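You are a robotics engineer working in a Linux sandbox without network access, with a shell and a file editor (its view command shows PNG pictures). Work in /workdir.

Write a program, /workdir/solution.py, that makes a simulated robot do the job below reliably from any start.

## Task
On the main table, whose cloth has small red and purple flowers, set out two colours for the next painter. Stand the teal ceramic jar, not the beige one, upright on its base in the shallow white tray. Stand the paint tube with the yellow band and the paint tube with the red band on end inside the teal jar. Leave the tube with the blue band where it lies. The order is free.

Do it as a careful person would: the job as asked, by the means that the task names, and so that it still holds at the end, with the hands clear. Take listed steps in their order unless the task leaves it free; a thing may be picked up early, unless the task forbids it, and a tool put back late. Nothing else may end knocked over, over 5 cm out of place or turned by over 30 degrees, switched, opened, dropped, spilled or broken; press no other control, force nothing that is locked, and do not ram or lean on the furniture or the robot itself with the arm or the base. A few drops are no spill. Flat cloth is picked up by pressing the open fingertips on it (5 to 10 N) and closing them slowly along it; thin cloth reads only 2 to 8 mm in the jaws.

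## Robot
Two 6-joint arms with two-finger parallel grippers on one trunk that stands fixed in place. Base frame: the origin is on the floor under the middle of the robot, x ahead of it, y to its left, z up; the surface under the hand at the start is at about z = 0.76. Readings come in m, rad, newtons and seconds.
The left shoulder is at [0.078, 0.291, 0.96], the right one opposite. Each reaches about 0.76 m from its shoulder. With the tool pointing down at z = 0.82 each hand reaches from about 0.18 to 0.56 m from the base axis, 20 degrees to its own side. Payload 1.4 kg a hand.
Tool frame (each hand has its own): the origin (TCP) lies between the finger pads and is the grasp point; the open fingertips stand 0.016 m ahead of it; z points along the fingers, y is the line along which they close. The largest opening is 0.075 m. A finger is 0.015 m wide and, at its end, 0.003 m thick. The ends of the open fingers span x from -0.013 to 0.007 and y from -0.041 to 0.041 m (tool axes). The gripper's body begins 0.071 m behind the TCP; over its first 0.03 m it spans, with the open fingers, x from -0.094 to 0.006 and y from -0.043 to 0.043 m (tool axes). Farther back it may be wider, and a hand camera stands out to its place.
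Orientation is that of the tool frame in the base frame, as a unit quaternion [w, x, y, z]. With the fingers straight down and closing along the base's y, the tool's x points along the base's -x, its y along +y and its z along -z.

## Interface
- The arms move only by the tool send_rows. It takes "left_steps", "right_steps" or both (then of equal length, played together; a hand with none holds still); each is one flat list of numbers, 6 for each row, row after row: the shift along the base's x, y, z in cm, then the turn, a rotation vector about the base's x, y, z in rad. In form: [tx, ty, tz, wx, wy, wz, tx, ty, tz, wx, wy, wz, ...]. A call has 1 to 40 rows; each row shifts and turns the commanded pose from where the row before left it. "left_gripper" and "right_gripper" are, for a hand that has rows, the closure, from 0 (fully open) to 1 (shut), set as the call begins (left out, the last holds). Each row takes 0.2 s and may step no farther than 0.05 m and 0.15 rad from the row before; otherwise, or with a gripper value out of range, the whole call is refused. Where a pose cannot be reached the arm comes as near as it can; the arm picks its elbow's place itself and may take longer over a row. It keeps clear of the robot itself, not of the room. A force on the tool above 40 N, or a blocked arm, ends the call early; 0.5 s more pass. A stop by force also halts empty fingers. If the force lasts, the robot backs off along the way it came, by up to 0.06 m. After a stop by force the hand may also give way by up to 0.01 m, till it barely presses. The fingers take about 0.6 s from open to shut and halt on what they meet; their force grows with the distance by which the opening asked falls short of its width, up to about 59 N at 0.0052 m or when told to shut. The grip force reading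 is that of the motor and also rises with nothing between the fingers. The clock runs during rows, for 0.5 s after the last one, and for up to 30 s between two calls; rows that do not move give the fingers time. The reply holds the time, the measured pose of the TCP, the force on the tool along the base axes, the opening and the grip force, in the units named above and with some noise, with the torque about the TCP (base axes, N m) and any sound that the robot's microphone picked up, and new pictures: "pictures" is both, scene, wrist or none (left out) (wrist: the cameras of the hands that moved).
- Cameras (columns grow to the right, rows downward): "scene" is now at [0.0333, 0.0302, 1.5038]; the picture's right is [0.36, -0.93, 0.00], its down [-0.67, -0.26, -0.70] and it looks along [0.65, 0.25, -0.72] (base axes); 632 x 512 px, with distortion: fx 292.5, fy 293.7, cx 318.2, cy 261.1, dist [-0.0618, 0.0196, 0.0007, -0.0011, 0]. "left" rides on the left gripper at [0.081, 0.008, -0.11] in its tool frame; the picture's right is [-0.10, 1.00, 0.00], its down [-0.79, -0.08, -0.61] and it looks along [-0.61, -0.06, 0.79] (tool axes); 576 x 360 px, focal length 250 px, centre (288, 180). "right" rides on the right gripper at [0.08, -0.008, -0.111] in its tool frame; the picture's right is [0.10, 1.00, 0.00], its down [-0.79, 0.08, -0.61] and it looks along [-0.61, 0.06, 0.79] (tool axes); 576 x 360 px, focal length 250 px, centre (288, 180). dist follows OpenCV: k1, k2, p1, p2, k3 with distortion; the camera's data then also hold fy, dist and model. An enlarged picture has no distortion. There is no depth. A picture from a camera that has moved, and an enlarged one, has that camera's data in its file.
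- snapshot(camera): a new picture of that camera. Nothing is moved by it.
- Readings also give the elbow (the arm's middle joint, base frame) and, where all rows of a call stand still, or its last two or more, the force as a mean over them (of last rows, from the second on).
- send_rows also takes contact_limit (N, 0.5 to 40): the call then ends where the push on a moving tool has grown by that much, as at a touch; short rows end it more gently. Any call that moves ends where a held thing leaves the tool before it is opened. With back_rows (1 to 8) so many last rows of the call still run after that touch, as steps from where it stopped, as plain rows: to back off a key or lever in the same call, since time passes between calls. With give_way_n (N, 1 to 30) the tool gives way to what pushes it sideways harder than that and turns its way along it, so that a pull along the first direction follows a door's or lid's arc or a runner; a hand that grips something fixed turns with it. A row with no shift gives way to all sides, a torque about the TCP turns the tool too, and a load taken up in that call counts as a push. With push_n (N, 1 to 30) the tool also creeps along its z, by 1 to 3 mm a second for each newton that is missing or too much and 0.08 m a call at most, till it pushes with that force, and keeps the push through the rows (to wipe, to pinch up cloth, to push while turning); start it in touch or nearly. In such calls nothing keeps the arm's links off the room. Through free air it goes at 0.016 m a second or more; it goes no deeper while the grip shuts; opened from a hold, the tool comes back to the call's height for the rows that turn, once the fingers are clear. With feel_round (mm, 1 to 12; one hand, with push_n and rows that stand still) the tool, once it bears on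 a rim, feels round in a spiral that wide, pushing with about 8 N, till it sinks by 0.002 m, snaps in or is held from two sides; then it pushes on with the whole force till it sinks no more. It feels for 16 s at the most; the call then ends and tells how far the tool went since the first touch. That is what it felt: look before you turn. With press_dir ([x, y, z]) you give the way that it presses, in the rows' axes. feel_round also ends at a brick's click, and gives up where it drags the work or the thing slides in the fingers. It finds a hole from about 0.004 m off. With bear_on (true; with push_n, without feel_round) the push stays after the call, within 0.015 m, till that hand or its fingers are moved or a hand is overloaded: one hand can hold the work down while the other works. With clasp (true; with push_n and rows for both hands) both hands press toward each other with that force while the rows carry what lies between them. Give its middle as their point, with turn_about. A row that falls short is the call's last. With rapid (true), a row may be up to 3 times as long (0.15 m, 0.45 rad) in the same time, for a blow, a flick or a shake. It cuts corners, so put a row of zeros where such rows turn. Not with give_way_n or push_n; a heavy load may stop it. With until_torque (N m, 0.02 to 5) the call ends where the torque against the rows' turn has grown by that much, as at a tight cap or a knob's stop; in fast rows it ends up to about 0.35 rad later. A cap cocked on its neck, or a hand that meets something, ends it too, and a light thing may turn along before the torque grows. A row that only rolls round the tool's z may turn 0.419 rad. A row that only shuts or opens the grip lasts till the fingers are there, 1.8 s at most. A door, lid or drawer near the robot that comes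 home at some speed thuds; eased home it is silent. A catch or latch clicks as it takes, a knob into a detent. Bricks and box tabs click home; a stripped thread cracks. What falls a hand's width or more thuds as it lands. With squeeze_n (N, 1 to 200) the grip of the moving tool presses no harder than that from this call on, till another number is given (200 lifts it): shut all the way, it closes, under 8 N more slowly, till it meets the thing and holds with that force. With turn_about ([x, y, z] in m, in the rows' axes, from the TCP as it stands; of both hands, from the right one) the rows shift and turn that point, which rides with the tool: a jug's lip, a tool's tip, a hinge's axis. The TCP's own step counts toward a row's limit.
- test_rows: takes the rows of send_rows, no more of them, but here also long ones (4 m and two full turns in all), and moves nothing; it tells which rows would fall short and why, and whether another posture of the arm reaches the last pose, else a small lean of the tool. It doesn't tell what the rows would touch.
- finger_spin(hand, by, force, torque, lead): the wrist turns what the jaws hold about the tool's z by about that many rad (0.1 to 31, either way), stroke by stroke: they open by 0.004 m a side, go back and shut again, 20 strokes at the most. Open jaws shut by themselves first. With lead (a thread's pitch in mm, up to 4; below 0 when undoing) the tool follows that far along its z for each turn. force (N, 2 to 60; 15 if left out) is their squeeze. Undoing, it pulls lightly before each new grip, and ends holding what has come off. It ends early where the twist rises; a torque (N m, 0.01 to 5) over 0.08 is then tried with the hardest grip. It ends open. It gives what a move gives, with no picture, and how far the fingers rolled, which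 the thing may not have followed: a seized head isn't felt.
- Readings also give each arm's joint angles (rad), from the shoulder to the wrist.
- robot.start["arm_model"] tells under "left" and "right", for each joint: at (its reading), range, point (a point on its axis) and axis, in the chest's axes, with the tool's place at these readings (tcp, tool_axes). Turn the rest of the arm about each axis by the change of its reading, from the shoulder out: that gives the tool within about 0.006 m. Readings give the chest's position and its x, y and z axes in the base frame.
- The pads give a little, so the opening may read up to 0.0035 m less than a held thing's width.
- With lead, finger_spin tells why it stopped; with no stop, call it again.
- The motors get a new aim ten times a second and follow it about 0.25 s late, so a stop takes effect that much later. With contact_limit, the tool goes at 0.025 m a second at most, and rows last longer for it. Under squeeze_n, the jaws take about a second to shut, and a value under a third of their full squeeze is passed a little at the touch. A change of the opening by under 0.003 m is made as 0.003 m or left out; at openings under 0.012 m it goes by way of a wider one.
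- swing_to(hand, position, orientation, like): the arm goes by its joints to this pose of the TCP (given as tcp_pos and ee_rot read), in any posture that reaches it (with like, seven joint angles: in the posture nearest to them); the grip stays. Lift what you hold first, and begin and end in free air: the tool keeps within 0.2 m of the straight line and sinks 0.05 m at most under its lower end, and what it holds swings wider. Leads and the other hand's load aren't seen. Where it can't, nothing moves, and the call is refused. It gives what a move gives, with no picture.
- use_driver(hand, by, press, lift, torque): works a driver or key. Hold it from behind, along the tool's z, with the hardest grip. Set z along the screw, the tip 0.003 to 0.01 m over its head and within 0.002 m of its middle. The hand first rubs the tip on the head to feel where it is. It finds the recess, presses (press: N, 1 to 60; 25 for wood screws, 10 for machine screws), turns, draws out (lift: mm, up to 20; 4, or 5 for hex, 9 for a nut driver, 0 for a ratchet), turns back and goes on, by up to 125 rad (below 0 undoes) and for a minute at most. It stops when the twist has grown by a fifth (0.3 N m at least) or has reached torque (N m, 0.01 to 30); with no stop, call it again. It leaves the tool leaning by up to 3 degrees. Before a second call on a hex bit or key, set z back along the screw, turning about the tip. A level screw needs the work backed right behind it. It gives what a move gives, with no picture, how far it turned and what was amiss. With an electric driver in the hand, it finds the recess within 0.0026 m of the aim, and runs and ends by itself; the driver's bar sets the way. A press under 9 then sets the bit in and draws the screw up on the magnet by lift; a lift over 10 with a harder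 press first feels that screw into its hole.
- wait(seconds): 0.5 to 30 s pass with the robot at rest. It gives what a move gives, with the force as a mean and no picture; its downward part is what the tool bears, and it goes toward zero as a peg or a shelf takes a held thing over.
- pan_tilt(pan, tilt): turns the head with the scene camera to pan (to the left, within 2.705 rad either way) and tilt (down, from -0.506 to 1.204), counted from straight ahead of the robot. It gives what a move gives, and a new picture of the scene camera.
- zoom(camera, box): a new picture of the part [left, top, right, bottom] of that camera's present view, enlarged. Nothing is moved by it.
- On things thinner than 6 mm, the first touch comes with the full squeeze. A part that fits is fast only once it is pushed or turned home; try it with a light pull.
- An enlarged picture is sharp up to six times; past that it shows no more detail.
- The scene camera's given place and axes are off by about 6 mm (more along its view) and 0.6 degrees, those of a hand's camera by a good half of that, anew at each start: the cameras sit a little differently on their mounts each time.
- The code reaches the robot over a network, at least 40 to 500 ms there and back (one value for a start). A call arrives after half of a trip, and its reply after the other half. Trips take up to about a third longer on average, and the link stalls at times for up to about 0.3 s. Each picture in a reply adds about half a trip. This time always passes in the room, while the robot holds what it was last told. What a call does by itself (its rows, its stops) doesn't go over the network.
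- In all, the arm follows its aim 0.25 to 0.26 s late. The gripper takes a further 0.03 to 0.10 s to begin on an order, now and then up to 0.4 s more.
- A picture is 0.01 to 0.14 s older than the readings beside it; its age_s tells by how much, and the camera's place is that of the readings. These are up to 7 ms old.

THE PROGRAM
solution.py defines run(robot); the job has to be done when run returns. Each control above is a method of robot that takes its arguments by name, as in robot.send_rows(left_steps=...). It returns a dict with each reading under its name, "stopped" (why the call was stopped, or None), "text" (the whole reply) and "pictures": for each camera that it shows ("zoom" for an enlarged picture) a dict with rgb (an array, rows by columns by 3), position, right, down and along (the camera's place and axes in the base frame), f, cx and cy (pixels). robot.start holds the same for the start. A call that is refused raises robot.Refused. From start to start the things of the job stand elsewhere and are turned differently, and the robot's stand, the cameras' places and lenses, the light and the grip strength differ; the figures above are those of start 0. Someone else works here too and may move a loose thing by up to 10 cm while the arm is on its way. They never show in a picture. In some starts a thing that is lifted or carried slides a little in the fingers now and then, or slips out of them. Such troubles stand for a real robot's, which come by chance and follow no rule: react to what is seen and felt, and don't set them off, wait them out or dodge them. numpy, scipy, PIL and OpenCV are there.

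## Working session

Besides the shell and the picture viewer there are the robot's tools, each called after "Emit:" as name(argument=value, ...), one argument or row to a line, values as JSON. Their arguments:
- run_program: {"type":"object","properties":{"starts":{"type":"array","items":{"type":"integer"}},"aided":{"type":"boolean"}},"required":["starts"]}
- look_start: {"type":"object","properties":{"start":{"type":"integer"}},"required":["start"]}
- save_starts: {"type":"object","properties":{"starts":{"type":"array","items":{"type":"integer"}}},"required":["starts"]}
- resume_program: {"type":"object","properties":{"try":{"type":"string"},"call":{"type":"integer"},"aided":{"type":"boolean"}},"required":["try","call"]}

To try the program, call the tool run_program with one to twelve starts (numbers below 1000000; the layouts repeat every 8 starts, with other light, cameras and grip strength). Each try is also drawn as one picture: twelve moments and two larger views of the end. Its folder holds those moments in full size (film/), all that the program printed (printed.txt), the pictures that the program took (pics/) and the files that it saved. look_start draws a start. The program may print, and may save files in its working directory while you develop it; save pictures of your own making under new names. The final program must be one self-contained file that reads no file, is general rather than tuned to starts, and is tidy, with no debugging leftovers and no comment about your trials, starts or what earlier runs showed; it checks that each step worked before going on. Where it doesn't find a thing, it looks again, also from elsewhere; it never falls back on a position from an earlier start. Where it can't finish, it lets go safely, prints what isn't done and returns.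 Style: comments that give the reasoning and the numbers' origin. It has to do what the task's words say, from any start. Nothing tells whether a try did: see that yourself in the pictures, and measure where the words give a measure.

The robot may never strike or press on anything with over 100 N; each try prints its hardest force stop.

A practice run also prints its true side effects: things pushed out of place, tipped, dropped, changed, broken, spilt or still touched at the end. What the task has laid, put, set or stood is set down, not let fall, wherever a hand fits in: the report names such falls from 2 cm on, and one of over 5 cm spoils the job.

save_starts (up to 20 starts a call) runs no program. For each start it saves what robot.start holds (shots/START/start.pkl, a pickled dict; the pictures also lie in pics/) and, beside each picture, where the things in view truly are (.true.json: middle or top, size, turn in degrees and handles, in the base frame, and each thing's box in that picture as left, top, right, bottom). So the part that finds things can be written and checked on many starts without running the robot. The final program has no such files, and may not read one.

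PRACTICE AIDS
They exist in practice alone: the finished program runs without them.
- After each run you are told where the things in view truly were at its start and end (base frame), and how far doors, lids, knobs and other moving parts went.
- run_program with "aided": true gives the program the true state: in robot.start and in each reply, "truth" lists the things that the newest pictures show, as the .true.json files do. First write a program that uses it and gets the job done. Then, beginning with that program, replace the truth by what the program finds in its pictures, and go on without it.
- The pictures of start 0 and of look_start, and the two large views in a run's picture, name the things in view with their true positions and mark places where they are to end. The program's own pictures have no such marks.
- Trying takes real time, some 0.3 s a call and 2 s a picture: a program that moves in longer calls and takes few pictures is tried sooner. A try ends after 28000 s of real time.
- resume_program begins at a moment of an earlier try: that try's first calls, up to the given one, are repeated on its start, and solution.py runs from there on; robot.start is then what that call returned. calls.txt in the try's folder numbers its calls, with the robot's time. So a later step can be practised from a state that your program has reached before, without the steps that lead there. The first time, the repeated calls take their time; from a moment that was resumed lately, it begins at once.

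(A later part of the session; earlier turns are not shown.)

View /workdir/tmp/m0.png

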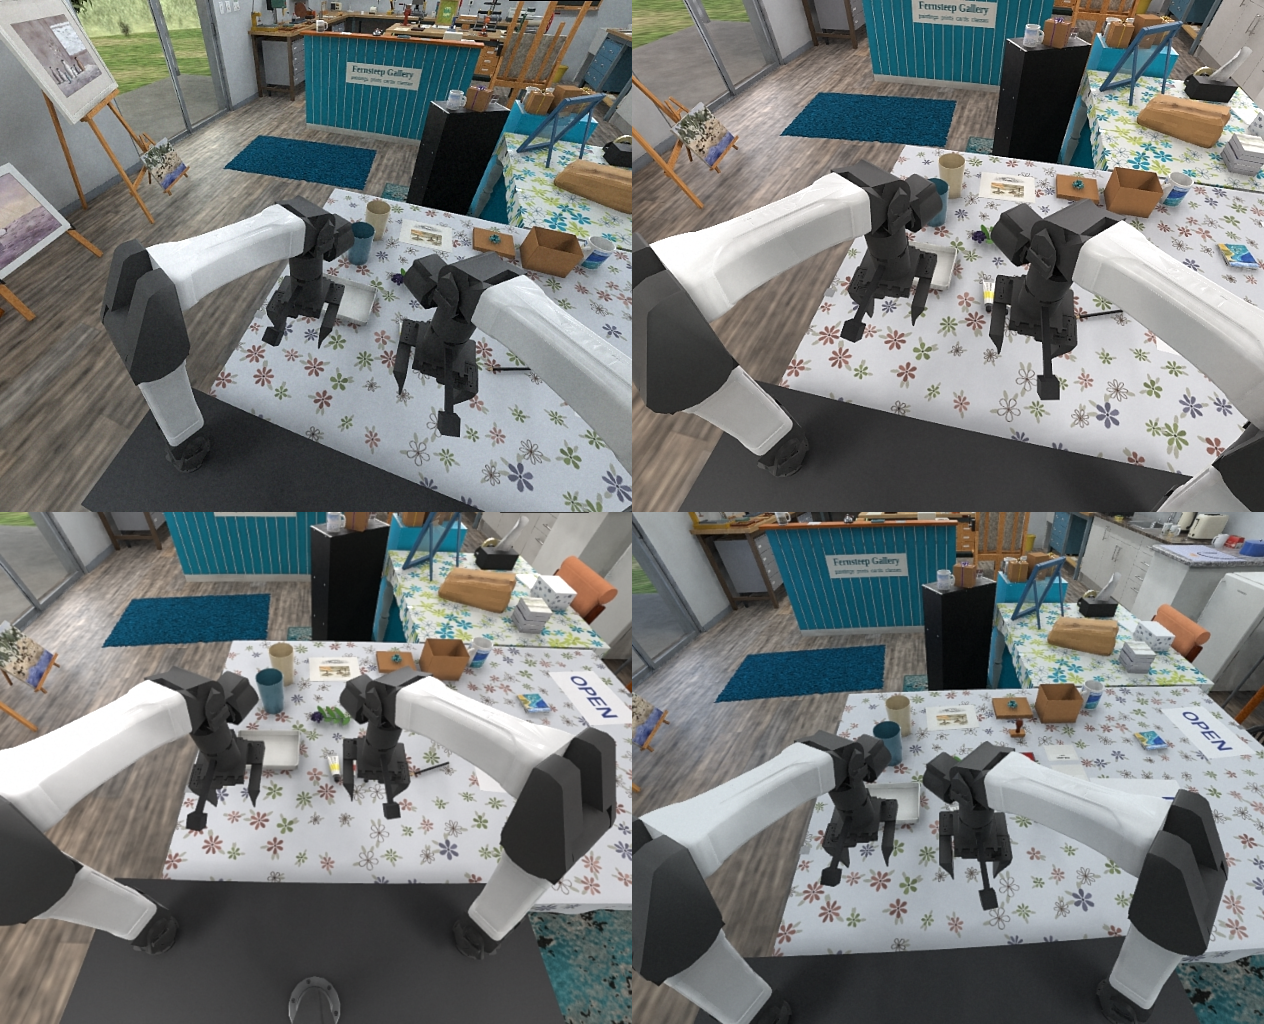

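View /workdir/tmp/m1.png

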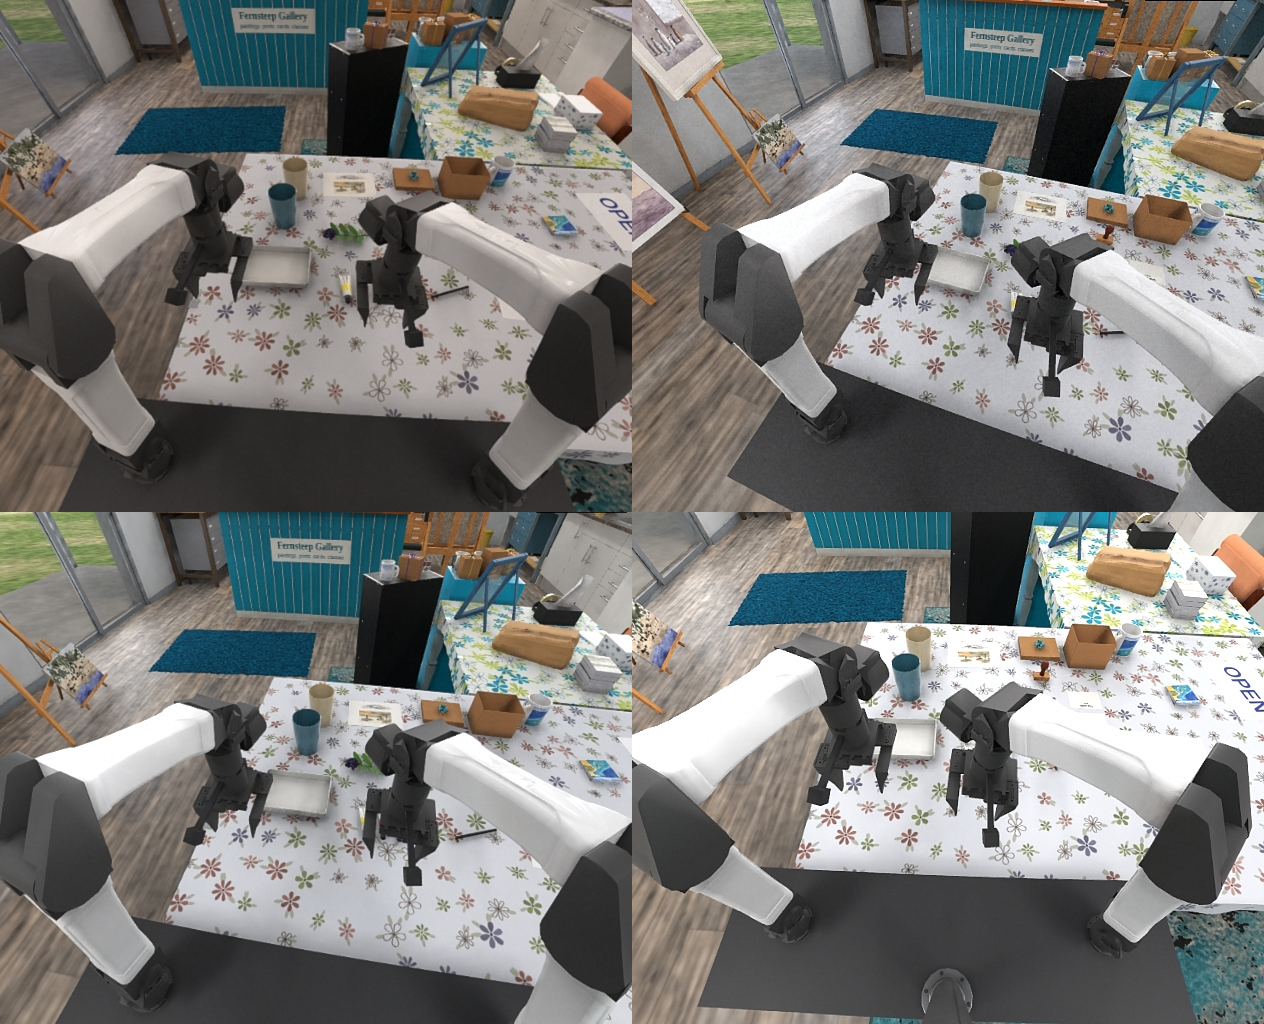

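```bash
cd /workdir; cat > kin.py <<'EOF'
import numpy as np
from scipy.spatial.transform import Rotation as Rot
def rv(v): return Rot.from_rotvec(v).as_matrix()
def logR(R): return Rot.from_matrix(R).as_rotvec()
def quatR(q): return Rot.from_quat([q[1],q[2],q[3],q[0]]).as_matrix()
DOWN=np.diag([-1.,1,-1])
def toolR(az,tilt,roll=0):
    return rv([0,0,az])@rv([0,-tilt,0])@DOWN@rv([0,0,roll])
class Arm:
    def __init__(s,start,side):
        m=start['arm_model'][side]; k=[0,1,3,4,5,6]
        C=np.array(start['chest axes']).T; c=np.array(start['chest position'])
        s.at=np.array(m['at'])[k]; s.ax=np.array(m['axis'])[k]@C.T; s.ax/=np.linalg.norm(s.ax,axis=1)[:,None]
        s.pt=np.array(m['point'])[k]@C.T+c; s.rng=np.array(m['range'])[k]
        s.p0=C@np.array(m['tcp'])+c; s.R0=Rot.from_matrix(C@np.array(m['tool_axes']).T).as_matrix()
    def fk(s,q):
        R=np.eye(3); t=np.zeros(3); A=[];P=[]
        for i in range(6):
            A.append(R@s.ax[i]); P.append(R@s.pt[i]+t)
            Ri=rv(s.ax[i]*(q[i]-s.at[i])); t=R@(s.pt[i]-Ri@s.pt[i])+t; R=R@Ri
        return R@s.p0+t,R@s.R0,np.array(A),np.array(P)
    def ik(s,p,R,q=None,it=60):
        q=s.at.copy() if q is None else q.copy()
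        for _ in range(it):
            pp,RR,A,P=s.fk(q)
            e=np.r_[p-pp,0.2*logR(R@RR.T)]
            if np.linalg.norm(e)<1e-4: break
            J=np.r_[np.cross(A,pp-P).T,0.2*A.T]
            d=J.T@np.linalg.solve(J@J.T+2e-4*np.eye(6),e)
            d*=min(1,0.4/np.abs(d).max())
            q=np.clip(q+d,s.rng[:,0],s.rng[:,1])
        return q,np.linalg.norm(e)
EOF
python3 -c "
from kin import *
import pickle
np.set_printoptions(precision=3,suppress=True,linewidth=150)
d=pickle.load(open('shots/0/start.pkl','rb'))
L=Arm(d,'left');R=Arm(d,'right')
for name,A,p,az in [('jar',L,[.78,.16+.04,.875],-.14),('jar',L,[.77,.16-.04,.875],-.25),('tray',L,[.58,.16,.86],-.26),('ytube',R,[.518,0,.772],0),('ytube',R,[.55,0,.772],0),('rtube',L,[.49,-.1,.772],0)]:
    for t in range(0,100,10):
        q,e=A.ik(np.array(p),toolR(az,np.radians(t)))
        print(name,t,q,round(e,4))
"
```

```text
jar 0 [ 0.139  1.434  0.05   1.326  1.57  -0.   ] 0.1874
jar 10 [ 0.139  1.431  0.054  1.205  1.57  -0.001] 0.1561
jar 20 [ 0.139  1.433  0.059  1.08   1.57  -0.001] 0.1253
jar 30 [ 0.139  1.441  0.066  0.949  1.57  -0.001] 0.0952
jar 40 [ 0.139  1.454  0.074  0.808  1.57  -0.001] 0.066
jar 50 [ 0.139  1.439  0.158  0.61   1.569 -0.001] 0.0381
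jar 60 [ 0.139  1.482  0.149  0.442  1.569 -0.001] 0.008
jar 70 [ 0.138  1.232  0.775 -0.088  1.569 -0.001] 0.0001
jar 80 [ 0.138  1.194  1.013 -0.461  1.569 -0.   ] 0.0
jar 90 [ 0.138  1.236  1.106 -0.771  1.569  0.   ] 0.0001
jar 0 [0.249 1.44  0.042 1.321 1.57  0.001] 0.1913
jar 10 [ 0.249  1.438  0.045  1.2    1.57  -0.001] 0.1601
jar 20 [ 0.249  1.441  0.049  1.076  1.57  -0.001] 0.1294
jar 30 [ 0.249  1.449  0.055  0.945  1.57  -0.001] 0.0993
jar 40 [ 0.249  1.463  0.061  0.805  1.57  -0.001] 0.0701
jar 50 [ 0.249  1.471  0.098  0.637  1.57  -0.001] 0.0424
jar 60 [ 0.249  1.34   0.442  0.291  1.569 -0.001] 0.0146
jar 70 [ 0.249  1.277  0.685 -0.042  1.569 -0.001] 0.0
jar 80 [ 0.249  1.223  0.953 -0.431  1.569 -0.   ] 0.0
jar 90 [ 0.249  1.261  1.053 -0.743  1.569  0.   ] 0.0001
tray 0 [0.264 1.354 0.153 1.536 1.571 0.003] 0.0497
tray 10 [0.264 1.397 0.035 1.5   1.571 0.003] 0.0197
tray 20 [0.264 1.026 0.77  0.997 1.572 0.003] 0.0001
tray 30 [0.264 0.804 1.219 0.595 1.573 0.003] 0.0001
tray 40 [0.264 0.671 1.523 0.249 1.573 0.003] 0.0
tray 50 [ 0.265  0.592  1.764 -0.087  1.574  0.003] 0.0
tray 60 [ 0.265  0.566  1.956 -0.428  1.575  0.002] 0.0001
tray 70 [ 0.265  0.595  2.099 -0.775  1.575  0.002] 0.0
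tray 80 [ 0.265  0.682  2.188 -1.125  1.576  0.001] 0.0
tray 90 [ 0.265  0.815  2.217 -1.461  1.576  0.   ] 0.0
ytube 0 [0.537 1.498 0.183 1.378 1.57  0.545] 0.0388
ytube 10 [0.565 1.392 0.385 1.189 1.664 0.558] 0.0113
ytube 20 [0.595 1.187 0.802 0.86  1.764 0.567] 0.0
ytube 30 [0.627 1.018 1.173 0.513 1.869 0.561] 0.0
ytube 40 [0.661 0.923 1.428 0.205 1.977 0.538] 0.0
ytube 50 [ 0.695  0.88   1.623 -0.103  2.084  0.492] 0.0
ytube 60 [ 0.728  0.885  1.772 -0.428  2.185  0.419] 0.0001
ytube 70 [ 0.757  0.941  1.869 -0.775  2.273  0.313] 0.0001
ytube 80 [ 0.781  1.049  1.905 -1.14   2.338  0.17 ] 0.0001
ytube 90 [ 0.798  1.2    1.867 -1.496  2.37  -0.   ] 0.0001
ytube 0 [0.51  1.522 0.14  1.366 1.57  0.521] 0.0592
ytube 10 [0.535 1.506 0.16  1.263 1.659 0.529] 0.0329
ytube 20 [0.563 1.467 0.24  1.12  1.754 0.534] 0.0038
ytube 30 [0.592 1.145 0.923 0.626 1.854 0.528] 0.0001
ytube 40 [0.623 1.017 1.244 0.281 1.955 0.503] 0.0
ytube 50 [ 0.654  0.957  1.47  -0.043  2.056  0.458] 0.0
ytube 60 [ 0.683  0.95   1.635 -0.374  2.149  0.386] 0.0001
ytube 70 [ 0.709  0.995  1.742 -0.719  2.23   0.286] 0.0001
ytube 80 [ 0.731  1.091  1.784 -1.072  2.289  0.154] 0.0
ytube 90 [ 0.746  1.23   1.751 -1.411  2.318 -0.   ] 0.0
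rtube 0 [0.701 1.381 0.435 1.212 1.57  0.714] 0.0656
rtube 10 [0.733 1.374 0.435 1.128 1.687 0.725] 0.0423
rtube 20 [0.768 1.369 0.446 1.034 1.81  0.732] 0.0194
rtube 30 [0.805 1.329 0.548 0.884 1.939 0.733] 0.0
rtube 40 [0.843 1.143 0.98  0.51  2.071 0.709] 0.0
rtube 50 [0.88  1.065 1.225 0.201 2.202 0.66 ] 0.0
rtube 60 [ 0.915  1.042  1.401 -0.115  2.327  0.576] 0.0
rtube 70 [ 0.946  1.07   1.521 -0.464  2.437  0.442] 0.0
rtube 80 [ 0.971  1.154  1.575 -0.856  2.519  0.248] 0.0
rtube 90 [ 0.988  1.297  1.537 -1.263  2.559 -0.   ] 0.0
```

```bash
cd /workdir; cat > common.py <<'EOF'
import pickle
np.set_printoptions(precision=4,suppress=True,linewidth=160)
class H:
    def __init__(s,robot):
        s.r=robot; s.last=robot.start; s.log=[]
        s.cmd={h:(np.array(s.last[h+'_tcp_pos']),quatR(s.last[h+'_ee_rot'])) for h in('left','right')}
    def pose(s,h): return np.array(s.last[h+'_tcp_pos']),quatR(s.last[h+'_ee_rot'])
    def move(s,goals,step=0.035,turn=0.12,hold=0,**kw):
        n=1
        for h,(p,R) in goals.items():
            p0,R0=s.cmd[h]
            n=max(n,int(np.ceil(np.linalg.norm(np.array(p)-p0)/step)),int(np.ceil(np.linalg.norm(logR(R@R0.T))/turn)))
        a={}
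        for h,(p,R) in goals.items():
            p0,R0=s.cmd[h]
            a[h+'_steps']=[float(x) for x in list(np.r_[(np.array(p)-p0)*100/n,logR(R@R0.T)/n])*n]+[0.]*6*hold
            s.cmd[h]=(np.array(p,float),R)
        s.last=s.r.send_rows(**a,**kw)
        s.log.append(('move',dict(s.cmd),s.last))
        for h in goals:
            p,R=s.pose(h)
            print(h,'t',s.last['t'],'cmd',s.cmd[h][0],'err',p-s.cmd[h][0],np.degrees(logR(R@s.cmd[h][1].T)),'F',s.last[h+'_force'],'w',s.last[h+'_width'],s.last[h+'_finger_force'],'stop',s.last['stopped'])
        return s.last
    def rec(s,name,r):
        s.log.append((name,dict(s.cmd),r)); return r
    def save(s,name='log.pkl'): pickle.dump(s.log,open(name,'wb'))
def project(c,P):
    d=np.atleast_2d(P)-c['position']; x=d@c['right']/(d@c['along']); y=d@c['down']/(d@c['along'])
    if 'dist' in c and c['dist'] is not None:
        k1,k2,p1,p2,k3=c['dist']; r=x*x+y*y; g=1+k1*r+k2*r*r+k3*r**3
        x,y=x*g+2*p1*x*y+p2*(r+2*x*x),y*g+p1*(r+2*y*y)+2*p2*x*y
    return np.c_[c['f']*x+c['cx'],c.get('fy',c['f'])*y+c['cy']]
EOF
cat > e1.py <<'EOF'
def run(robot):
    h=H(robot)
    r=h.move({'left':([0.22,0.48,1.0],toolR(0.8,0)),'right':([0.22,-0.48,1.0],toolR(-0.8,0))})
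    print(r['text'])
    r=h.rec('pt',robot.pan_tilt(pan=0.05,tilt=0.9)); print(r['text']); c=r['pictures']['scene']
    def z(P,w):
        u,v=project(c,P)[0]
        r=h.rec('zoom',robot.zoom(camera='scene',box=[int(u-w),int(v-w),int(u+w),int(v+w)]))
        print({k:(v if k!='rgb' else v.shape) for k,v in r['pictures']['zoom'].items()}, r.keys())
        print(r['text'])
    z([.518,-.1,.77],45); z([.78,.16,.82],45); z([.58,.16,.77],55)
    z([.6,0,.77],150)
    # side view of the gripper
    r=h.move({'left':([0.35,0.0,1.1],toolR(-1.2,np.radians(90),np.radians(90)))},pictures='both')
    r=h.rec('pt',robot.pan_tilt(pan=0.05,tilt=0.9));c=r['pictures']['scene']
    z([.33,0.07,1.1],110)
    r=h.move({'left':([0.35,0.0,1.1],toolR(-1.2,np.radians(90),0))},pictures='both')
    z([.33,0.07,1.1],110)
    r=h.move({'left':([0.35,0.0,1.1],toolR(-1.2,np.radians(90),0))},left_gripper=1,hold=4,pictures='both')
    z([.33,0.07,1.1],110)
    r=h.move({'left':([0.22,0.48,1.0],toolR(0.8,0))},left_gripper=0)
    r=h.move({'right':([0.45,-0.1,0.86],toolR(0,0.3))},pictures='both')
    r=h.rec('zoom',robot.zoom(camera='right',box=[188,80,388,280]))
    print({k:(v if k!='rgb' else v.shape) for k,v in r['pictures']['zoom'].items()})
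    h.save()
EOF
cat kin.py common.py e1.py > solution.py
```

```text
(no output)
```

Emit:
run_program(
  starts=[0],
  aided=true,
)

```text
start 0: the program ran to its end; ended at 26 s after 16 calls; force stops 0; side effects: none; picture: runs/002_start0/film.png
truly, at the start (base frame, m): brush jar middle [0.78, 0.16, 0.825], turned 90.0 degrees; white paint tray top [0.58, 0.16, 0.763], turned 90.0 degrees; lemon yellow paint tube middle [0.518, -0.05, 0.771], turned -174.0 degrees; brush jar top [0.78, 0.16, 0.764], turned 90.0 degrees; cadmium red paint tube middle [0.518, -0.1, 0.771], turned 178.0 degrees; ultramarine paint tube middle [0.518, -0.149, 0.771], turned 170.0 degrees; paint tray middle [0.58, 0.16, 0.772], turned 90.0 degrees; drawing pencil middle [0.52, -0.34, 0.764], turned 110.0 degrees
truly, at the end (base frame, m): brush jar middle [0.78, 0.16, 0.825], turned 90.0 degrees; white paint tray top [0.58, 0.16, 0.763], turned 90.0 degrees; lemon yellow paint tube middle [0.518, -0.05, 0.771], turned -174.0 degrees; cadmium red paint tube middle [0.518, -0.1, 0.771], turned 178.0 degrees; ultramarine paint tube middle [0.518, -0.149, 0.771], turned 170.0 degrees; drawing pencil middle [0.52, -0.34, 0.764], turned 110.0 degrees; silk flower sprig middle [0.72, -0.05, 0.78], turned 100.0 degrees; paint tray middle [0.58, 0.16, 0.772], turned 90.0 degrees; price card middle [0.68, -0.44, 0.76], turned 90.0 degrees
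]), 'right': array([ 0.0512, -0.9987,  0.    ]), 'down': array([-0.7828, -0.0401, -0.621 ]), 'along': array([ 0.6201,  0.0318, -0.7838]), 'f': 484.5, 'cx': 298.2, 'cy': 252.4, 'age_s': 0.014, 'rgb': (511, 632, 3)} dict_keys(['stopped', 'text', '1.66 times; it has an f, cx and cy of its own', 'truth', 'pictures'])
1.66 times; it has an f, cx and cy of its own
left t 9.8 cmd [0.35 0.   1.1 ] err [-0.1209  0.4491 -0.0926] [  60.7253  -90.7952 -106.466 ] F [0.0, 0.0, -0.8] w 0.0751 0.1 stop None
{'position': array([0.033 , 0.004 , 1.4953]), 'right': array([ 0.0512, -0.9987,  0.    ]), 'down': array([-0.7828, -0.0401, -0.621 ]), 'along': array([ 0.6201,  0.0318, -0.7838]), 'f': 668.3, 'cx': 386.7, 'cy': 241.7, 'age_s': 0.042, 'rgb': (511, 632, 3)} dict_keys(['stopped', 'text', '2.28 times; it has an f, cx and cy of its own', 'truth', 'pictures'])
2.28 times; it has an f, cx and cy of its own
left t 14.1 cmd [0.35 0.   1.1 ] err [-0.1208  0.4493 -0.0927] [ 17.0163 111.7202  88.6064] F [-2.0, -0.8, -1.2] w 0.0751 0.0 stop None
{'position': array([0.033 , 0.004 , 1.4953]), 'right': array([ 0.0512, -0.9987,  0.    ]), 'down': array([-0.7828, -0.0401, -0.621 ]), 'along': array([ 0.6201,  0.0318, -0.7838]), 'f': 668.3, 'cx': 386.7, 'cy': 241.7, 'age_s': 0.026, 'rgb': (511, 632, 3)} dict_keys(['stopped', 'text', '2.28 times; it has an f, cx and cy of its own', 'truth', 'pictures'])
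2.28 times; it has an f, cx and cy of its own
left t 18.0 cmd [0.35 0.   1.1 ] err [-0.1202  0.4497 -0.0936] [ 17.259  112.0556  88.6268] F [-1.4, -1.7, 0.1] w 0.0 45.2 stop None
{'position': array([0.033 , 0.004 , 1.4953]), 'right': array([ 0.0512, -0.9987,  0.    ]), 'down': array([-0.7828, -0.0401, -0.621 ]), 'along': array([ 0.6201,  0.0318, -0.7838]), 'f': 668.3, 'cx': 386.7, 'cy': 241.7, 'age_s': 0.031, 'rgb': (511, 632, 3)} dict_keys(['stopped', 'text', '2.28 times; it has an f, cx and cy of its own', 'truth', 'pictures'])
2.28 times; it has an f, cx and cy of its own
left t 21.0 cmd [0.22 0.48 1.  ] err [ 0.008  -0.0242  0.0025] [-3.4304  7.524   8.5632] F [-2.4, -2.1, 0.4] w 0.0747 0.0 stop None
right t 24.9 cmd [ 0.45 -0.1   0.86] err [-0.0021 -0.0027  0.002 ] [ 0.6179  0.1669 -0.2543] F [-2.7, -1.9, -0.6] w 0.0751 0.1 stop None
{'position': array([ 0.3381, -0.1116,  0.9458]), 'right': array([-0.0894,  0.9959, -0.0179]), 'down': array([0.5744, 0.0662, 0.8158]), 'along': array([ 0.8136,  0.0627, -0.578 ]), 'f': 449.8, 'cx': 288.0, 'cy': 180.0, 'age_s': 0.023, 'rgb': (360, 576, 3)}
```

```bash
cd /workdir; ls runs/002_start0 runs/002_start0/pics; head -c 2500 runs/002_start0/printed.txt; cat runs/002_start0/calls.txt | cut -c1-250; python3 -c "
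import pickle
L=pickle.load(open('runs/002_start0/log.pkl','rb'))
for n,c,r in L:
    if n=='move': print('----');print('\n'.join(l for l in r['text'].split('\n') if not l.startswith(('left_','right_','chest','head')) or 'joint' in l))
"
```

```text
runs/002_start0:
calls.txt
film
film.png
log.pkl
pics
printed.txt
solution.py

runs/002_start0/pics:
000_left.json
000_left.png
000_right.json
000_right.png
000_scene.json
000_scene.png
002_scene.json
002_scene.png
003_zoom.json
003_zoom.png
004_zoom.json
004_zoom.png
005_zoom.json
005_zoom.png
006_zoom.json
006_zoom.png
007_left.json
007_left.png
007_scene.json
007_scene.png
008_scene.json
008_scene.png
009_zoom.json
009_zoom.png
010_left.json
010_left.png
010_scene.json
010_scene.png
011_zoom.json
011_zoom.png
012_left.json
012_left.png
012_scene.json
012_scene.png
013_zoom.json
013_zoom.png
015_right.json
015_right.png
015_scene.json
015_scene.png
016_zoom.json
016_zoom.png
left t 3.2 cmd [0.22 0.48 1.  ] err [ 0.0003 -0.0016  0.0017] [ 0.3613  0.0283 -0.0414] F [-2.4, -3.6, -1.5] w 0.0751 0.0 stop None
right t 3.2 cmd [ 0.22 -0.48  1.  ] err [-0.0022  0.0005  0.0005] [-0.3775  0.284  -0.3198] F [-3.3, 3.8, -3.5] w 0.0751 0.2 stop None
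t: 3.2
left_tcp_pos: [0.2203, 0.4784, 1.0017]
left_ee_rot: [0.001, -0.389, 0.921, 0.003]
left_force: [-2.4, -3.6, -1.5]
left_torque: [0.03, -0.01, 0.05]
left_width: 0.0751
left_finger_force: 0.0
left_joint angles: [-0.829, 0.044, 0.0, 1.695, 1.4, 1.576, -0.031]
left_elbow: [0.0811, 0.3231, 1.224]
right_tcp_pos: [0.2178, -0.4795, 1.0005]
right_ee_rot: [-0.001, 0.392, 0.92, -0.004]
right_force: [-3.3, 3.8, -3.5]
right_torque: [-0.08, 0.0, -0.05]
right_width: 0.0751
right_finger_force: 0.2
right_joint angles: [-0.838, 0.04, 0.0, 1.703, 1.395, 1.58, -0.031]
right_elbow: [0.081, -0.323, 1.224]
left joints allow a turn about the tool's z of: [2.094, -2.269]
right joints allow a turn about the tool's z of: [2.269, -2.094]
chest position: [-0.0002, 0.0003, 0.96]
chest axes: [[1.0, 0.0, 0.0], [0.0, 1.0, 0.0], [0.0, 0.0, 1.0]]
head pan, tilt: [0.365, 0.798]
t: 5.0
left_tcp_pos: [0.2204, 0.4785, 1.0017]
left_ee_rot: [0.001, -0.389, 0.921, 0.003]
left_force: [-1.4, -2.5, -2.8]
left_torque: [0.02, 0.0, 0.02]
left_width: 0.0751
left_finger_force: 0.1
left_joint angles: [-0.831, 0.044, 0.0, 1.695, 1.4, 1.576, -0.03]
left_elbow: [0.0811, 0.3231, 1.224]
right_tcp_pos: [0.2181, -0.4798, 1.0003]
right_ee_rot: [0.0, 0.392, 0.92, -0.005]
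right_force: [-2.8, 3.0, -2.1]
right_torque: [-0.04, 0.05, 0.0]
right_width: 0.0751
right_finger_force: 0.0
right_joint angles: [-0.838, 0.042, 0.0, 1.703, 1.395, 1.58, -0.031]
right_elbow: [0.081, -0.323, 1.224]
chest position: [-0.0002, 0.0003, 0.96]
chest axes: [[1.0, 0.0, 0.0], [0.0, 1.0, 0.0], [0.0, 0.0, 1.0]]
head pan, tilt: [0.051, 0.901]
{'position': array([0.033 , 0.004 , 1.4953]), 'right': array([ 0.0512, -0.9987,  0.    ]), 'down': array([-0.7828, -0.0401, -0.621 ]), 'along': array([ 0.6201,  0.0318, -0.7838]), 'f': 1652.7, 'cx': 71.7, 'cy': 113.7, 'age_s': 0.015, 'rgb': (511, 632, 3)} dict_keys(['stopped', 'text', '5.65 times; it has an f, cx and cy of its own', 'truth', 'pictures'])
5.65 times; it has an f, cx and cy of its own
{'position': array([0.033 , 0.004 , 1.4953]), 'right': array([ 0.0512, -0.9987,  0.    ]), 'down': array([-0.7828, -0.0401, -0.621 ]), 'along': array([ 0.6201,  0.0318, -0.7838]), 'f': 1646.5, 'cx': 515.8, 'cy': 544.8, 'age_s': 0.041, 'rgb': (511 3.2 s send_rows
2 5.0 s pan_tilt
3 5.7 s zoom
4 6.5 s zoom
5 7.3 s zoom
6 8.1 s zoom
7 9.8 s send_rows
8 11.8 s pan_tilt
9 12.6 s zoom
10 14.1 s send_rows
11 15.2 s zoom
12 18.0 s send_rows
13 19.0 s zoom
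14 21.0 s send_rows
15 24.9 s send_rows
16 25.9 s zoom
----
t: 3.2
left_joint angles: [-0.829, 0.044, 0.0, 1.695, 1.4, 1.576, -0.031]
right_joint angles: [-0.838, 0.04, 0.0, 1.703, 1.395, 1.58, -0.031]
left joints allow a turn about the tool's z of: [2.094, -2.269]
right joints allow a turn about the tool's z of: [2.269, -2.094]
----
t: 9.8
left_joint angles: [-0.75, 0.099, 0.0, 1.641, 1.524, 1.581, 0.18]
left hand out of reach, approached as far as the arm can: row 2 (row 2: joint 4 at its end (1 is at the shoulder); short by 0.009 m and 0.052 rad)
right_joint angles: [-0.838, 0.042, 0.0, 1.702, 1.395, 1.58, -0.031]
left joints allow a turn about the tool's z of: [1.396, -1.047]
----
t: 14.1
left_joint angles: [-0.75, 0.099, 0.0, 1.641, 1.524, 1.581, 0.178]
left hand out of reach, approached as far as the arm can: row 1 (row 1: joint 4 at its end (1 is at the shoulder); short by 0.0 m and 0.105 rad)
right_joint angles: [-0.838, 0.042, 0.0, 1.702, 1.395, 1.58, -0.031]
left joints allow a turn about the tool's z of: [1.396, -1.047]
----
t: 18.0
left_joint angles: [-0.747, 0.106, 0.0, 1.639, 1.524, 1.585, 0.183]
right_joint angles: [-0.838, 0.042, 0.0, 1.702, 1.395, 1.58, -0.031]
left joints allow a turn about the tool's z of: [1.396, -1.047]
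----
t: 21.0
left_joint angles: [-0.757, 0.127, 0.0, 1.632, 1.522, 1.607, 0.194]
left hand out of reach, approached as far as the arm can: row 1 (row 1: joint 4 at its end (1 is at the shoulder); short by 0.017 m and 0.087 rad)
right_joint angles: [-0.838, 0.042, 0.0, 1.7, 1.395, 1.58, -0.031]
left joints allow a turn about the tool's z of: [1.571, -1.047]
----
t: 24.9
left_joint angles: [-0.759, 0.129, 0.0, 1.632, 1.522, 1.607, 0.194]
right_joint angles: [0.475, 0.593, 0.0, 1.515, 0.766, 1.698, 0.463]
right joints allow a turn about the tool's z of: [1.571, -2.618]
```

```bash
cd /workdir; cat > mont.py <<'EOF'
import sys
from PIL import Image
out=sys.argv[1]; cols=int(sys.argv[2]); sc=float(sys.argv[3]); fs=sys.argv[4:]
ims=[Image.open(f).convert('RGB') for f in fs]
ims=[i.resize((int(i.width*sc),int(i.height*sc)),Image.LANCZOS) for i in ims]
W=max(i.width for i in ims);H=max(i.height for i in ims)
M=Image.new('RGB',(W*cols,H*((len(ims)+cols-1)//cols)))
for k,i in enumerate(ims): M.paste(i,((k%cols)*W,(k//cols)*H))
M.save(out)
EOF
P=runs/002_start0/pics; python3 mont.py tmp/a.png 2 1 $P/003_zoom.png $P/004_zoom.png $P/005_zoom.png $P/006_zoom.png; python3 mont.py tmp/b.png 2 1 $P/002_scene.png $P/015_scene.png $P/015_right.png $P/016_zoom.png
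```

```text
(no output)
```

View /workdir/tmp/a.png

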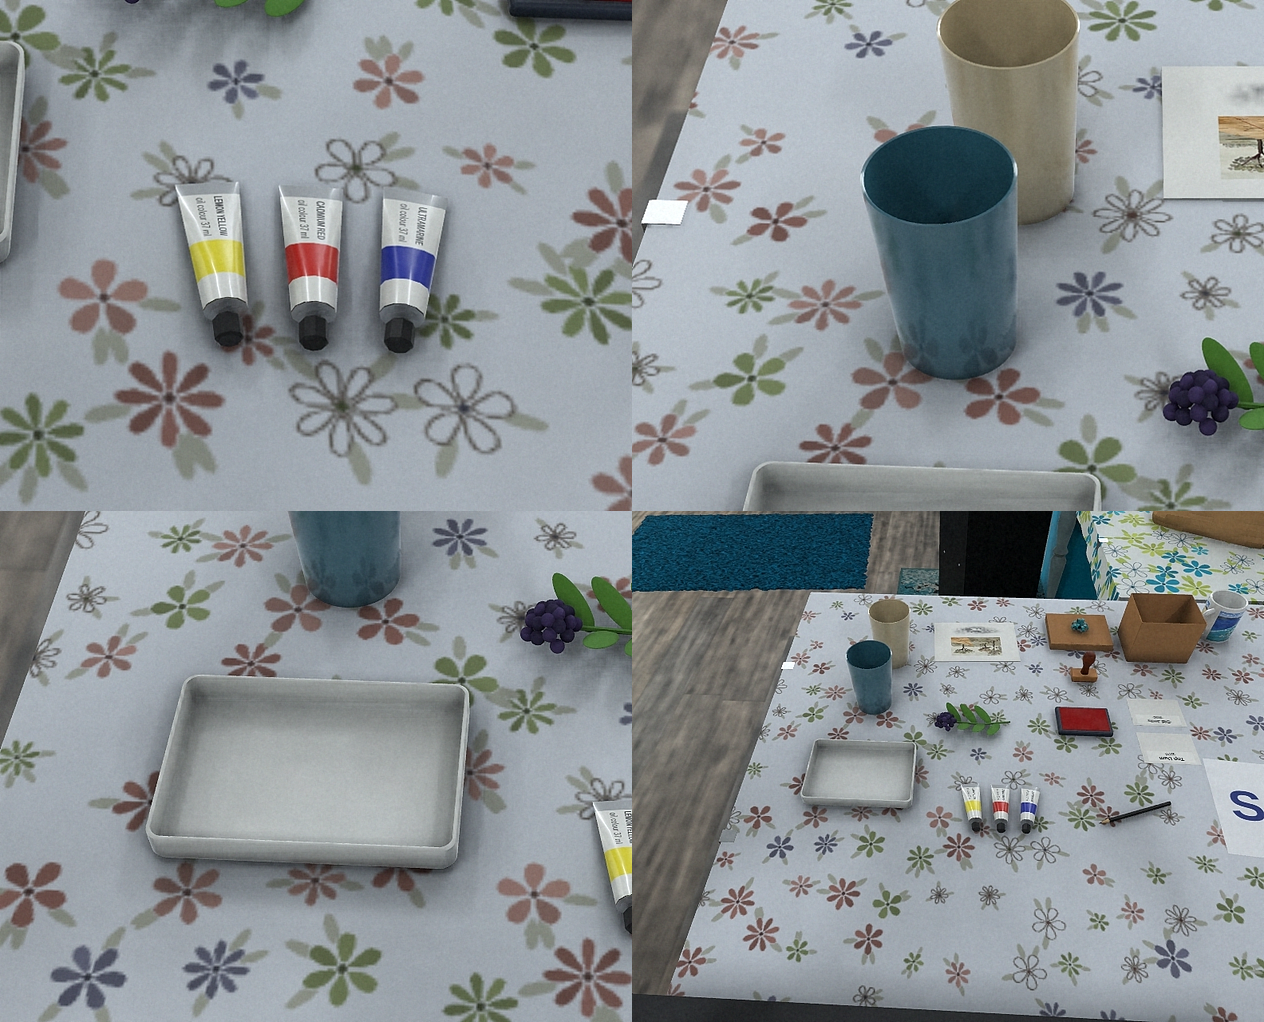

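View /workdir/tmp/b.png

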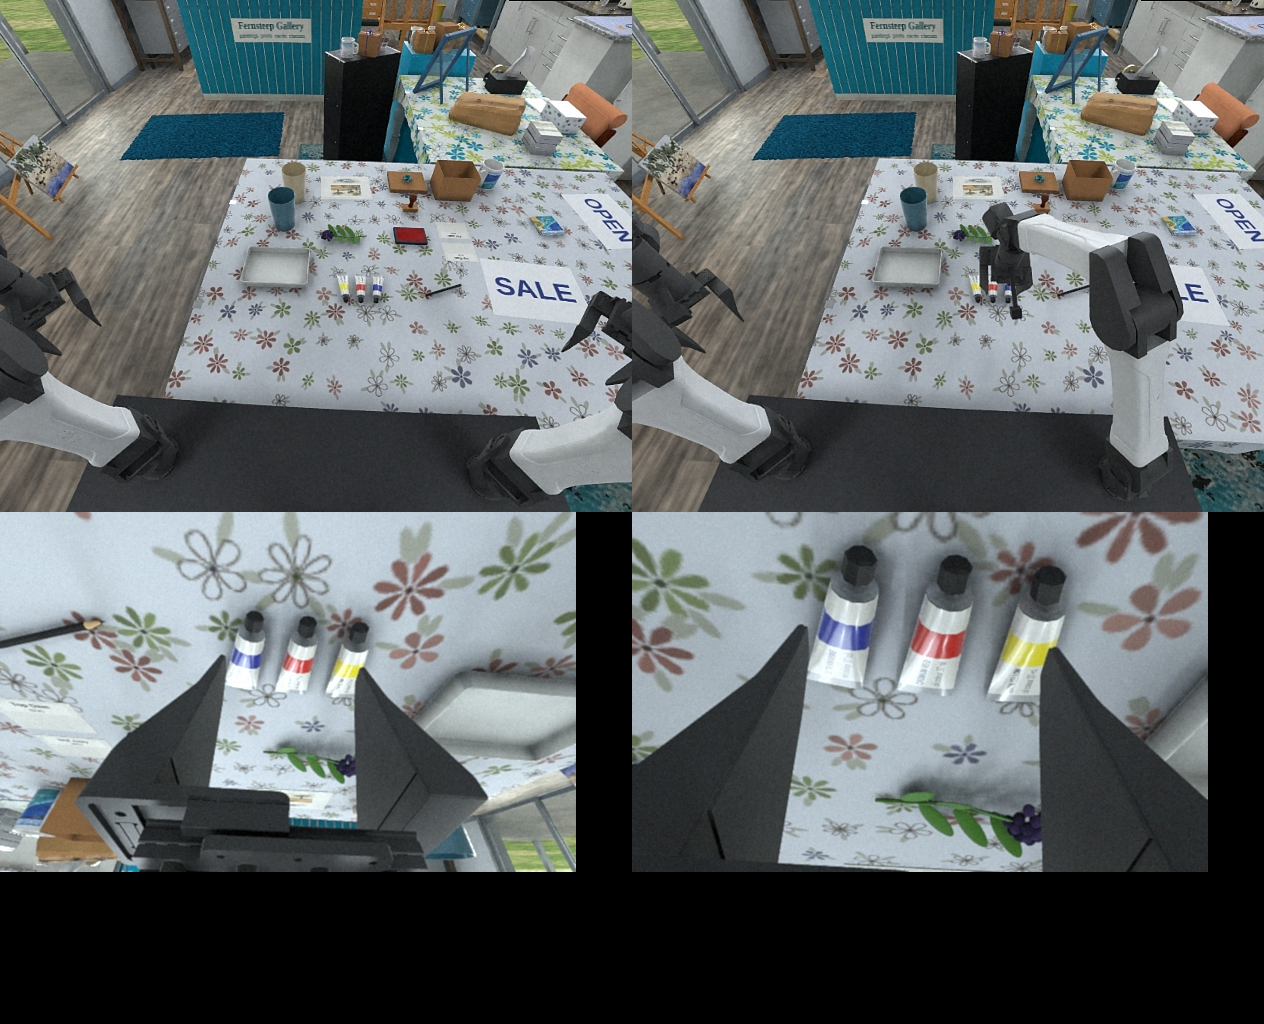

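```bash
cd /workdir; cat > common.py <<'EOF'
import pickle
np.set_printoptions(precision=4,suppress=True,linewidth=160)
class H:
    def __init__(s,robot):
        s.r=robot; s.last=robot.start; s.log=[]
        s.arm={h:Arm(robot.start,h) for h in('left','right')}
        s.cmd={h:(np.array(s.last[h+'_tcp_pos']),quatR(s.last[h+'_ee_rot'])) for h in('left','right')}
    def pose(s,h): return np.array(s.last[h+'_tcp_pos']),quatR(s.last[h+'_ee_rot'])
    def q(s,h): return np.array(s.last[h+'_joint angles'])[[0,1,3,4,5,6]]
    def play(s,paths,hold=0,**kw):
        a={}
        for h,path in paths.items():
            rows=[]
            for p,R in path:
                p0,R0=s.cmd[h]; rows+=list(np.r_[(p-p0)*100,logR(R@R0.T)]); s.cmd[h]=(p,R)
            a[h+'_steps']=[float(x) for x in rows]+[0.]*6*hold
        s.last=s.r.send_rows(**a,**kw)
        s.log.append(('move',dict(s.cmd),s.last))
        for h in paths:
            p,R=s.pose(h)
            print(h,'t',s.last['t'],'cmd',s.cmd[h][0],'err',p-s.cmd[h][0],np.degrees(logR(R@s.cmd[h][1].T)).round(1),'F',s.last[h+'_force'],'w',s.last[h+'_width'],s.last[h+'_finger_force'],'stop',s.last['stopped'], [l for l in s.last['text'].split('\n') if 'reach' in l or 'sound' in l or 'hear' in l])
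        return s.last
    def move(s,goals,step=0.035,turn=0.12,**kw):
        n=1
        for h,(p,R) in goals.items():
            p0,R0=s.cmd[h]
            n=max(n,int(np.ceil(np.linalg.norm(np.array(p)-p0)/step)),int(np.ceil(np.linalg.norm(logR(R@R0.T))/turn)))
        paths={}
        for h,(p,R) in goals.items():
            p0,R0=s.cmd[h]; w=logR(R@R0.T)
            paths[h]=[(p0+(np.array(p)-p0)*k/n,rv(w*k/n)@R0) for k in range(1,n+1)]
        return s.play(paths,**kw)
    def jmove(s,goals,**kw):
        qs={}
        for h,(p,R) in goals.items():
            A=s.arm[h]; q0,e=A.ik(*s.cmd[h],s.q(h)); q1,e=A.ik(np.array(p),R,q0,200)
            if e>1e-3: print('IK fail',h,e,q1)
            qs[h]=(q0,q1)
        for n in range(1,41):
            paths={h:[s.arm[h].fk(a+(b-a)*k/n)[:2] for k in range(n+1)] for h,(a,b) in qs.items()}
            if all(np.linalg.norm(x[0]-y[0])<.04 and np.linalg.norm(logR(x[1]@y[1].T))<.13 for P in paths.values() for x,y in zip(P,P[1:])): break
        return s.play({h:P[1:] for h,P in paths.items()},**kw)
    def rec(s,name,r):
        s.log.append((name,dict(s.cmd),r)); return r
    def save(s,name='log.pkl'): pickle.dump(s.log,open(name,'wb'))
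def project(c,P):
    d=np.atleast_2d(P)-c['position']; x=d@c['right']/(d@c['along']); y=d@c['down']/(d@c['along'])
    if 'dist' in c and c['dist'] is not None:
        k1,k2,p1,p2,k3=c['dist']; r=x*x+y*y; g=1+k1*r+k2*r*r+k3*r**3
        x,y=x*g+2*p1*x*y+p2*(r+2*x*x),y*g+p1*(r+2*y*y)+2*p2*x*y
    return np.c_[c['f']*x+c['cx'],c.get('fy',c['f'])*y+c['cy']]
EOF
cat > e1.py <<'EOF'
def run(robot):
    h=H(robot)
    r=h.jmove({'left':([0.22,0.48,1.0],toolR(0.8,0)),'right':([0.22,-0.48,1.0],toolR(-0.8,0))})
    r=h.rec('pt',robot.pan_tilt(pan=0.05,tilt=0.9)); c=r['pictures']['scene']
    def z(P,w):
        u,v=project(c,P)[0]
        r=h.rec('zoom',robot.zoom(camera='scene',box=[int(u-w),int(v-w),int(u+w),int(v+w)]))
    P=np.array([0.42,-0.05,1.0]); d=P-c['position']; d/=np.linalg.norm(d)
    zt=np.cross([0,0,1.],-d); zt/=np.linalg.norm(zt)
    def R(y): return np.c_[np.cross(y,zt),y,zt]
    x=np.cross(d,zt)
    print(zt,x)
    for y,g in ((d,0),(np.cross(zt,d),0),(np.cross(zt,d),1)):
        r=h.jmove({'left':(P,R(y))},pictures='wrist',left_gripper=g,hold=3)
        z(P-zt*.08,70)
        z(P-zt*.03,42)
    h.save()
EOF
cat kin.py common.py e1.py > solution.py
python3 -c "
from kin import *
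import pickle
np.set_printoptions(precision=3,suppress=True,linewidth=150)
d=pickle.load(open('shots/0/start.pkl','rb'))
L=Arm(d,'left')
P=np.array([0.42,-0.05,1.0]); d=P-[.033,0,1.495]; d/=np.linalg.norm(d)
zt=np.cross([0,0,1.],-d); zt/=np.linalg.norm(zt)
def R(y): return np.c_[np.cross(y,zt),y,zt]
for y in (d,-d,np.cross(zt,d),-np.cross(zt,d)): print(R(y),L.ik(P,R(y),it=200))
"
```

```text
[[-0.779  0.614 -0.128]
 [ 0.101 -0.079 -0.992]
 [-0.619 -0.785  0.   ]] (array([ 0.429,  0.636,  1.788, -0.853,  0.3  ,  0.903]), np.float64(2.6583178213626588e-05))
[[ 0.779 -0.614 -0.128]
 [-0.101  0.079 -0.992]
 [ 0.619  0.785  0.   ]] (array([ 0.45 ,  0.876,  1.985, -1.242,  0.299,  2.059]), np.float64(0.3972508680590345))
[[ 0.614  0.779 -0.128]
 [-0.079 -0.101 -0.992]
 [-0.785  0.619  0.   ]] (array([ 0.474,  0.442,  2.077, -0.948,  0.346, -0.667]), np.float64(8.274697192578837e-06))
[[-0.614 -0.779 -0.128]
 [ 0.079  0.101 -0.992]
 [ 0.785 -0.619  0.   ]] (array([ 0.431,  0.776,  1.844, -1.028,  0.301,  2.059]), np.float64(0.08086466145291633))
```

Emit:
run_program(
  starts=[2],
  aided=true,
)

```text
start 2: the program ran to its end; ended at 18 s after 11 calls; force stops 0; side effects: none; picture: runs/003_start2/film.png
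truly, at the start (base frame, m): brush jar middle [0.78, 0.16, 0.825], turned 90.0 degrees; white paint tray top [0.58, 0.16, 0.763], turned 90.0 degrees; lemon yellow paint tube middle [0.518, -0.05, 0.771], turned -174.0 degrees; cadmium red paint tube middle [0.518, -0.1, 0.771], turned 178.0 degrees; ultramarine paint tube middle [0.518, -0.15, 0.771], turned 170.0 degrees; paint tray middle [0.58, 0.16, 0.772], turned 90.0 degrees; drawing pencil middle [0.52, -0.34, 0.764], turned 110.0 degrees
truly, at the end (base frame, m): brush jar middle [0.78, 0.16, 0.825], turned 90.0 degrees; lemon yellow paint tube middle [0.518, -0.05, 0.771], turned -174.0 degrees; cadmium red paint tube middle [0.518, -0.1, 0.771], turned 178.0 degrees; ultramarine paint tube middle [0.518, -0.15, 0.771], turned 170.0 degrees; paint tray middle [0.58, 0.16, 0.772], turned 90.0 degrees; silk flower sprig middle [0.72, -0.05, 0.78], turned 100.0 degrees; drawing pencil middle [0.52, -0.34, 0.764], turned 110.0 degrees; paper sign middle [0.54, -0.64, 0.76], its own corners [[0.658, -0.501, 0.76], [0.448, -0.483, 0.76], [0.422, -0.779, 0.76], [0.632, -0.797, 0.76]], 100% lying open
left t 3.0 cmd [0.22 0.48 1.  ] err [-0.0015  0.0004 -0.0022] [0.1 0.6 0.3] F [-1.3, -2.7, -2.4] w 0.075 0.0 stop None []
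right t 3.0 cmd [ 0.22 -0.48  1.  ] err [ 0.0027 -0.002  -0.0018] [-0.3 -0.  -0.2] F [4.0, -2.2, 1.6] w 0.075 0.1 stop None []
[-0.1385 -0.9904  0.    ] [-0.7778  0.1088 -0.619 ]
left t 9.9 cmd [ 0.42 -0.05  1.  ] err [ 0.0012 -0.0007  0.0052] [-0.2 -0.4  0.4] F [1.6, -0.7, 1.7] w 0.075 0.0 stop None []
left t 14.3 cmd [ 0.42 -0.05  1.  ] err [ 0.0016  0.0004 -0.0056] [0.3 1.2 0. ] F [2.9, -1.5, -1.2] w 0.075 0.1 stop None []
left t 17.0 cmd [ 0.42 -0.05  1.  ] err [ 0.0009  0.0006 -0.0031] [ 0.2  0.3 -0.2] F [2.1, -0.6, -0.5] w 0.0 42.6 stop None []
```

```bash
cd /workdir; cat > t1.py <<'EOF'
from kin import *
import pickle,cv2
exec(open('common.py').read())
L=pickle.load(open('runs/003_start2/log.pkl','rb'))
ims=[]
for n,cmd,r in L:
    if n=='move': last=r
    if n=='zoom':
        c=r['pictures']['zoom']; im=c['rgb'].copy()
        im=(255*(im/255.)**0.6).astype(np.uint8)
        p=np.array(last['left_tcp_pos']);R=quatR(last['left_ee_rot'])
        k=len(ims)//2
        for a in np.arange(-.1,.101,.02):
            for b in np.arange(-.16,.021,.02):
                P=p+R@([a,0,b] if k==0 else [0,a,b])
                u,v=project(c,P)[0]; cv2.circle(im,(int(u),int(v)),2,(255,0,0) if abs(a)>1e-6 and abs(b)>1e-6 else (0,255,0),-1)
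        ims.append(im[:510,:632])
cv2.imwrite('tmp/a.png',np.vstack([np.hstack(ims[0:2]),np.hstack([ims[3],ims[5]])])[:,:,::-1])
EOF
python3 t1.py
```

```text
(no output)
```

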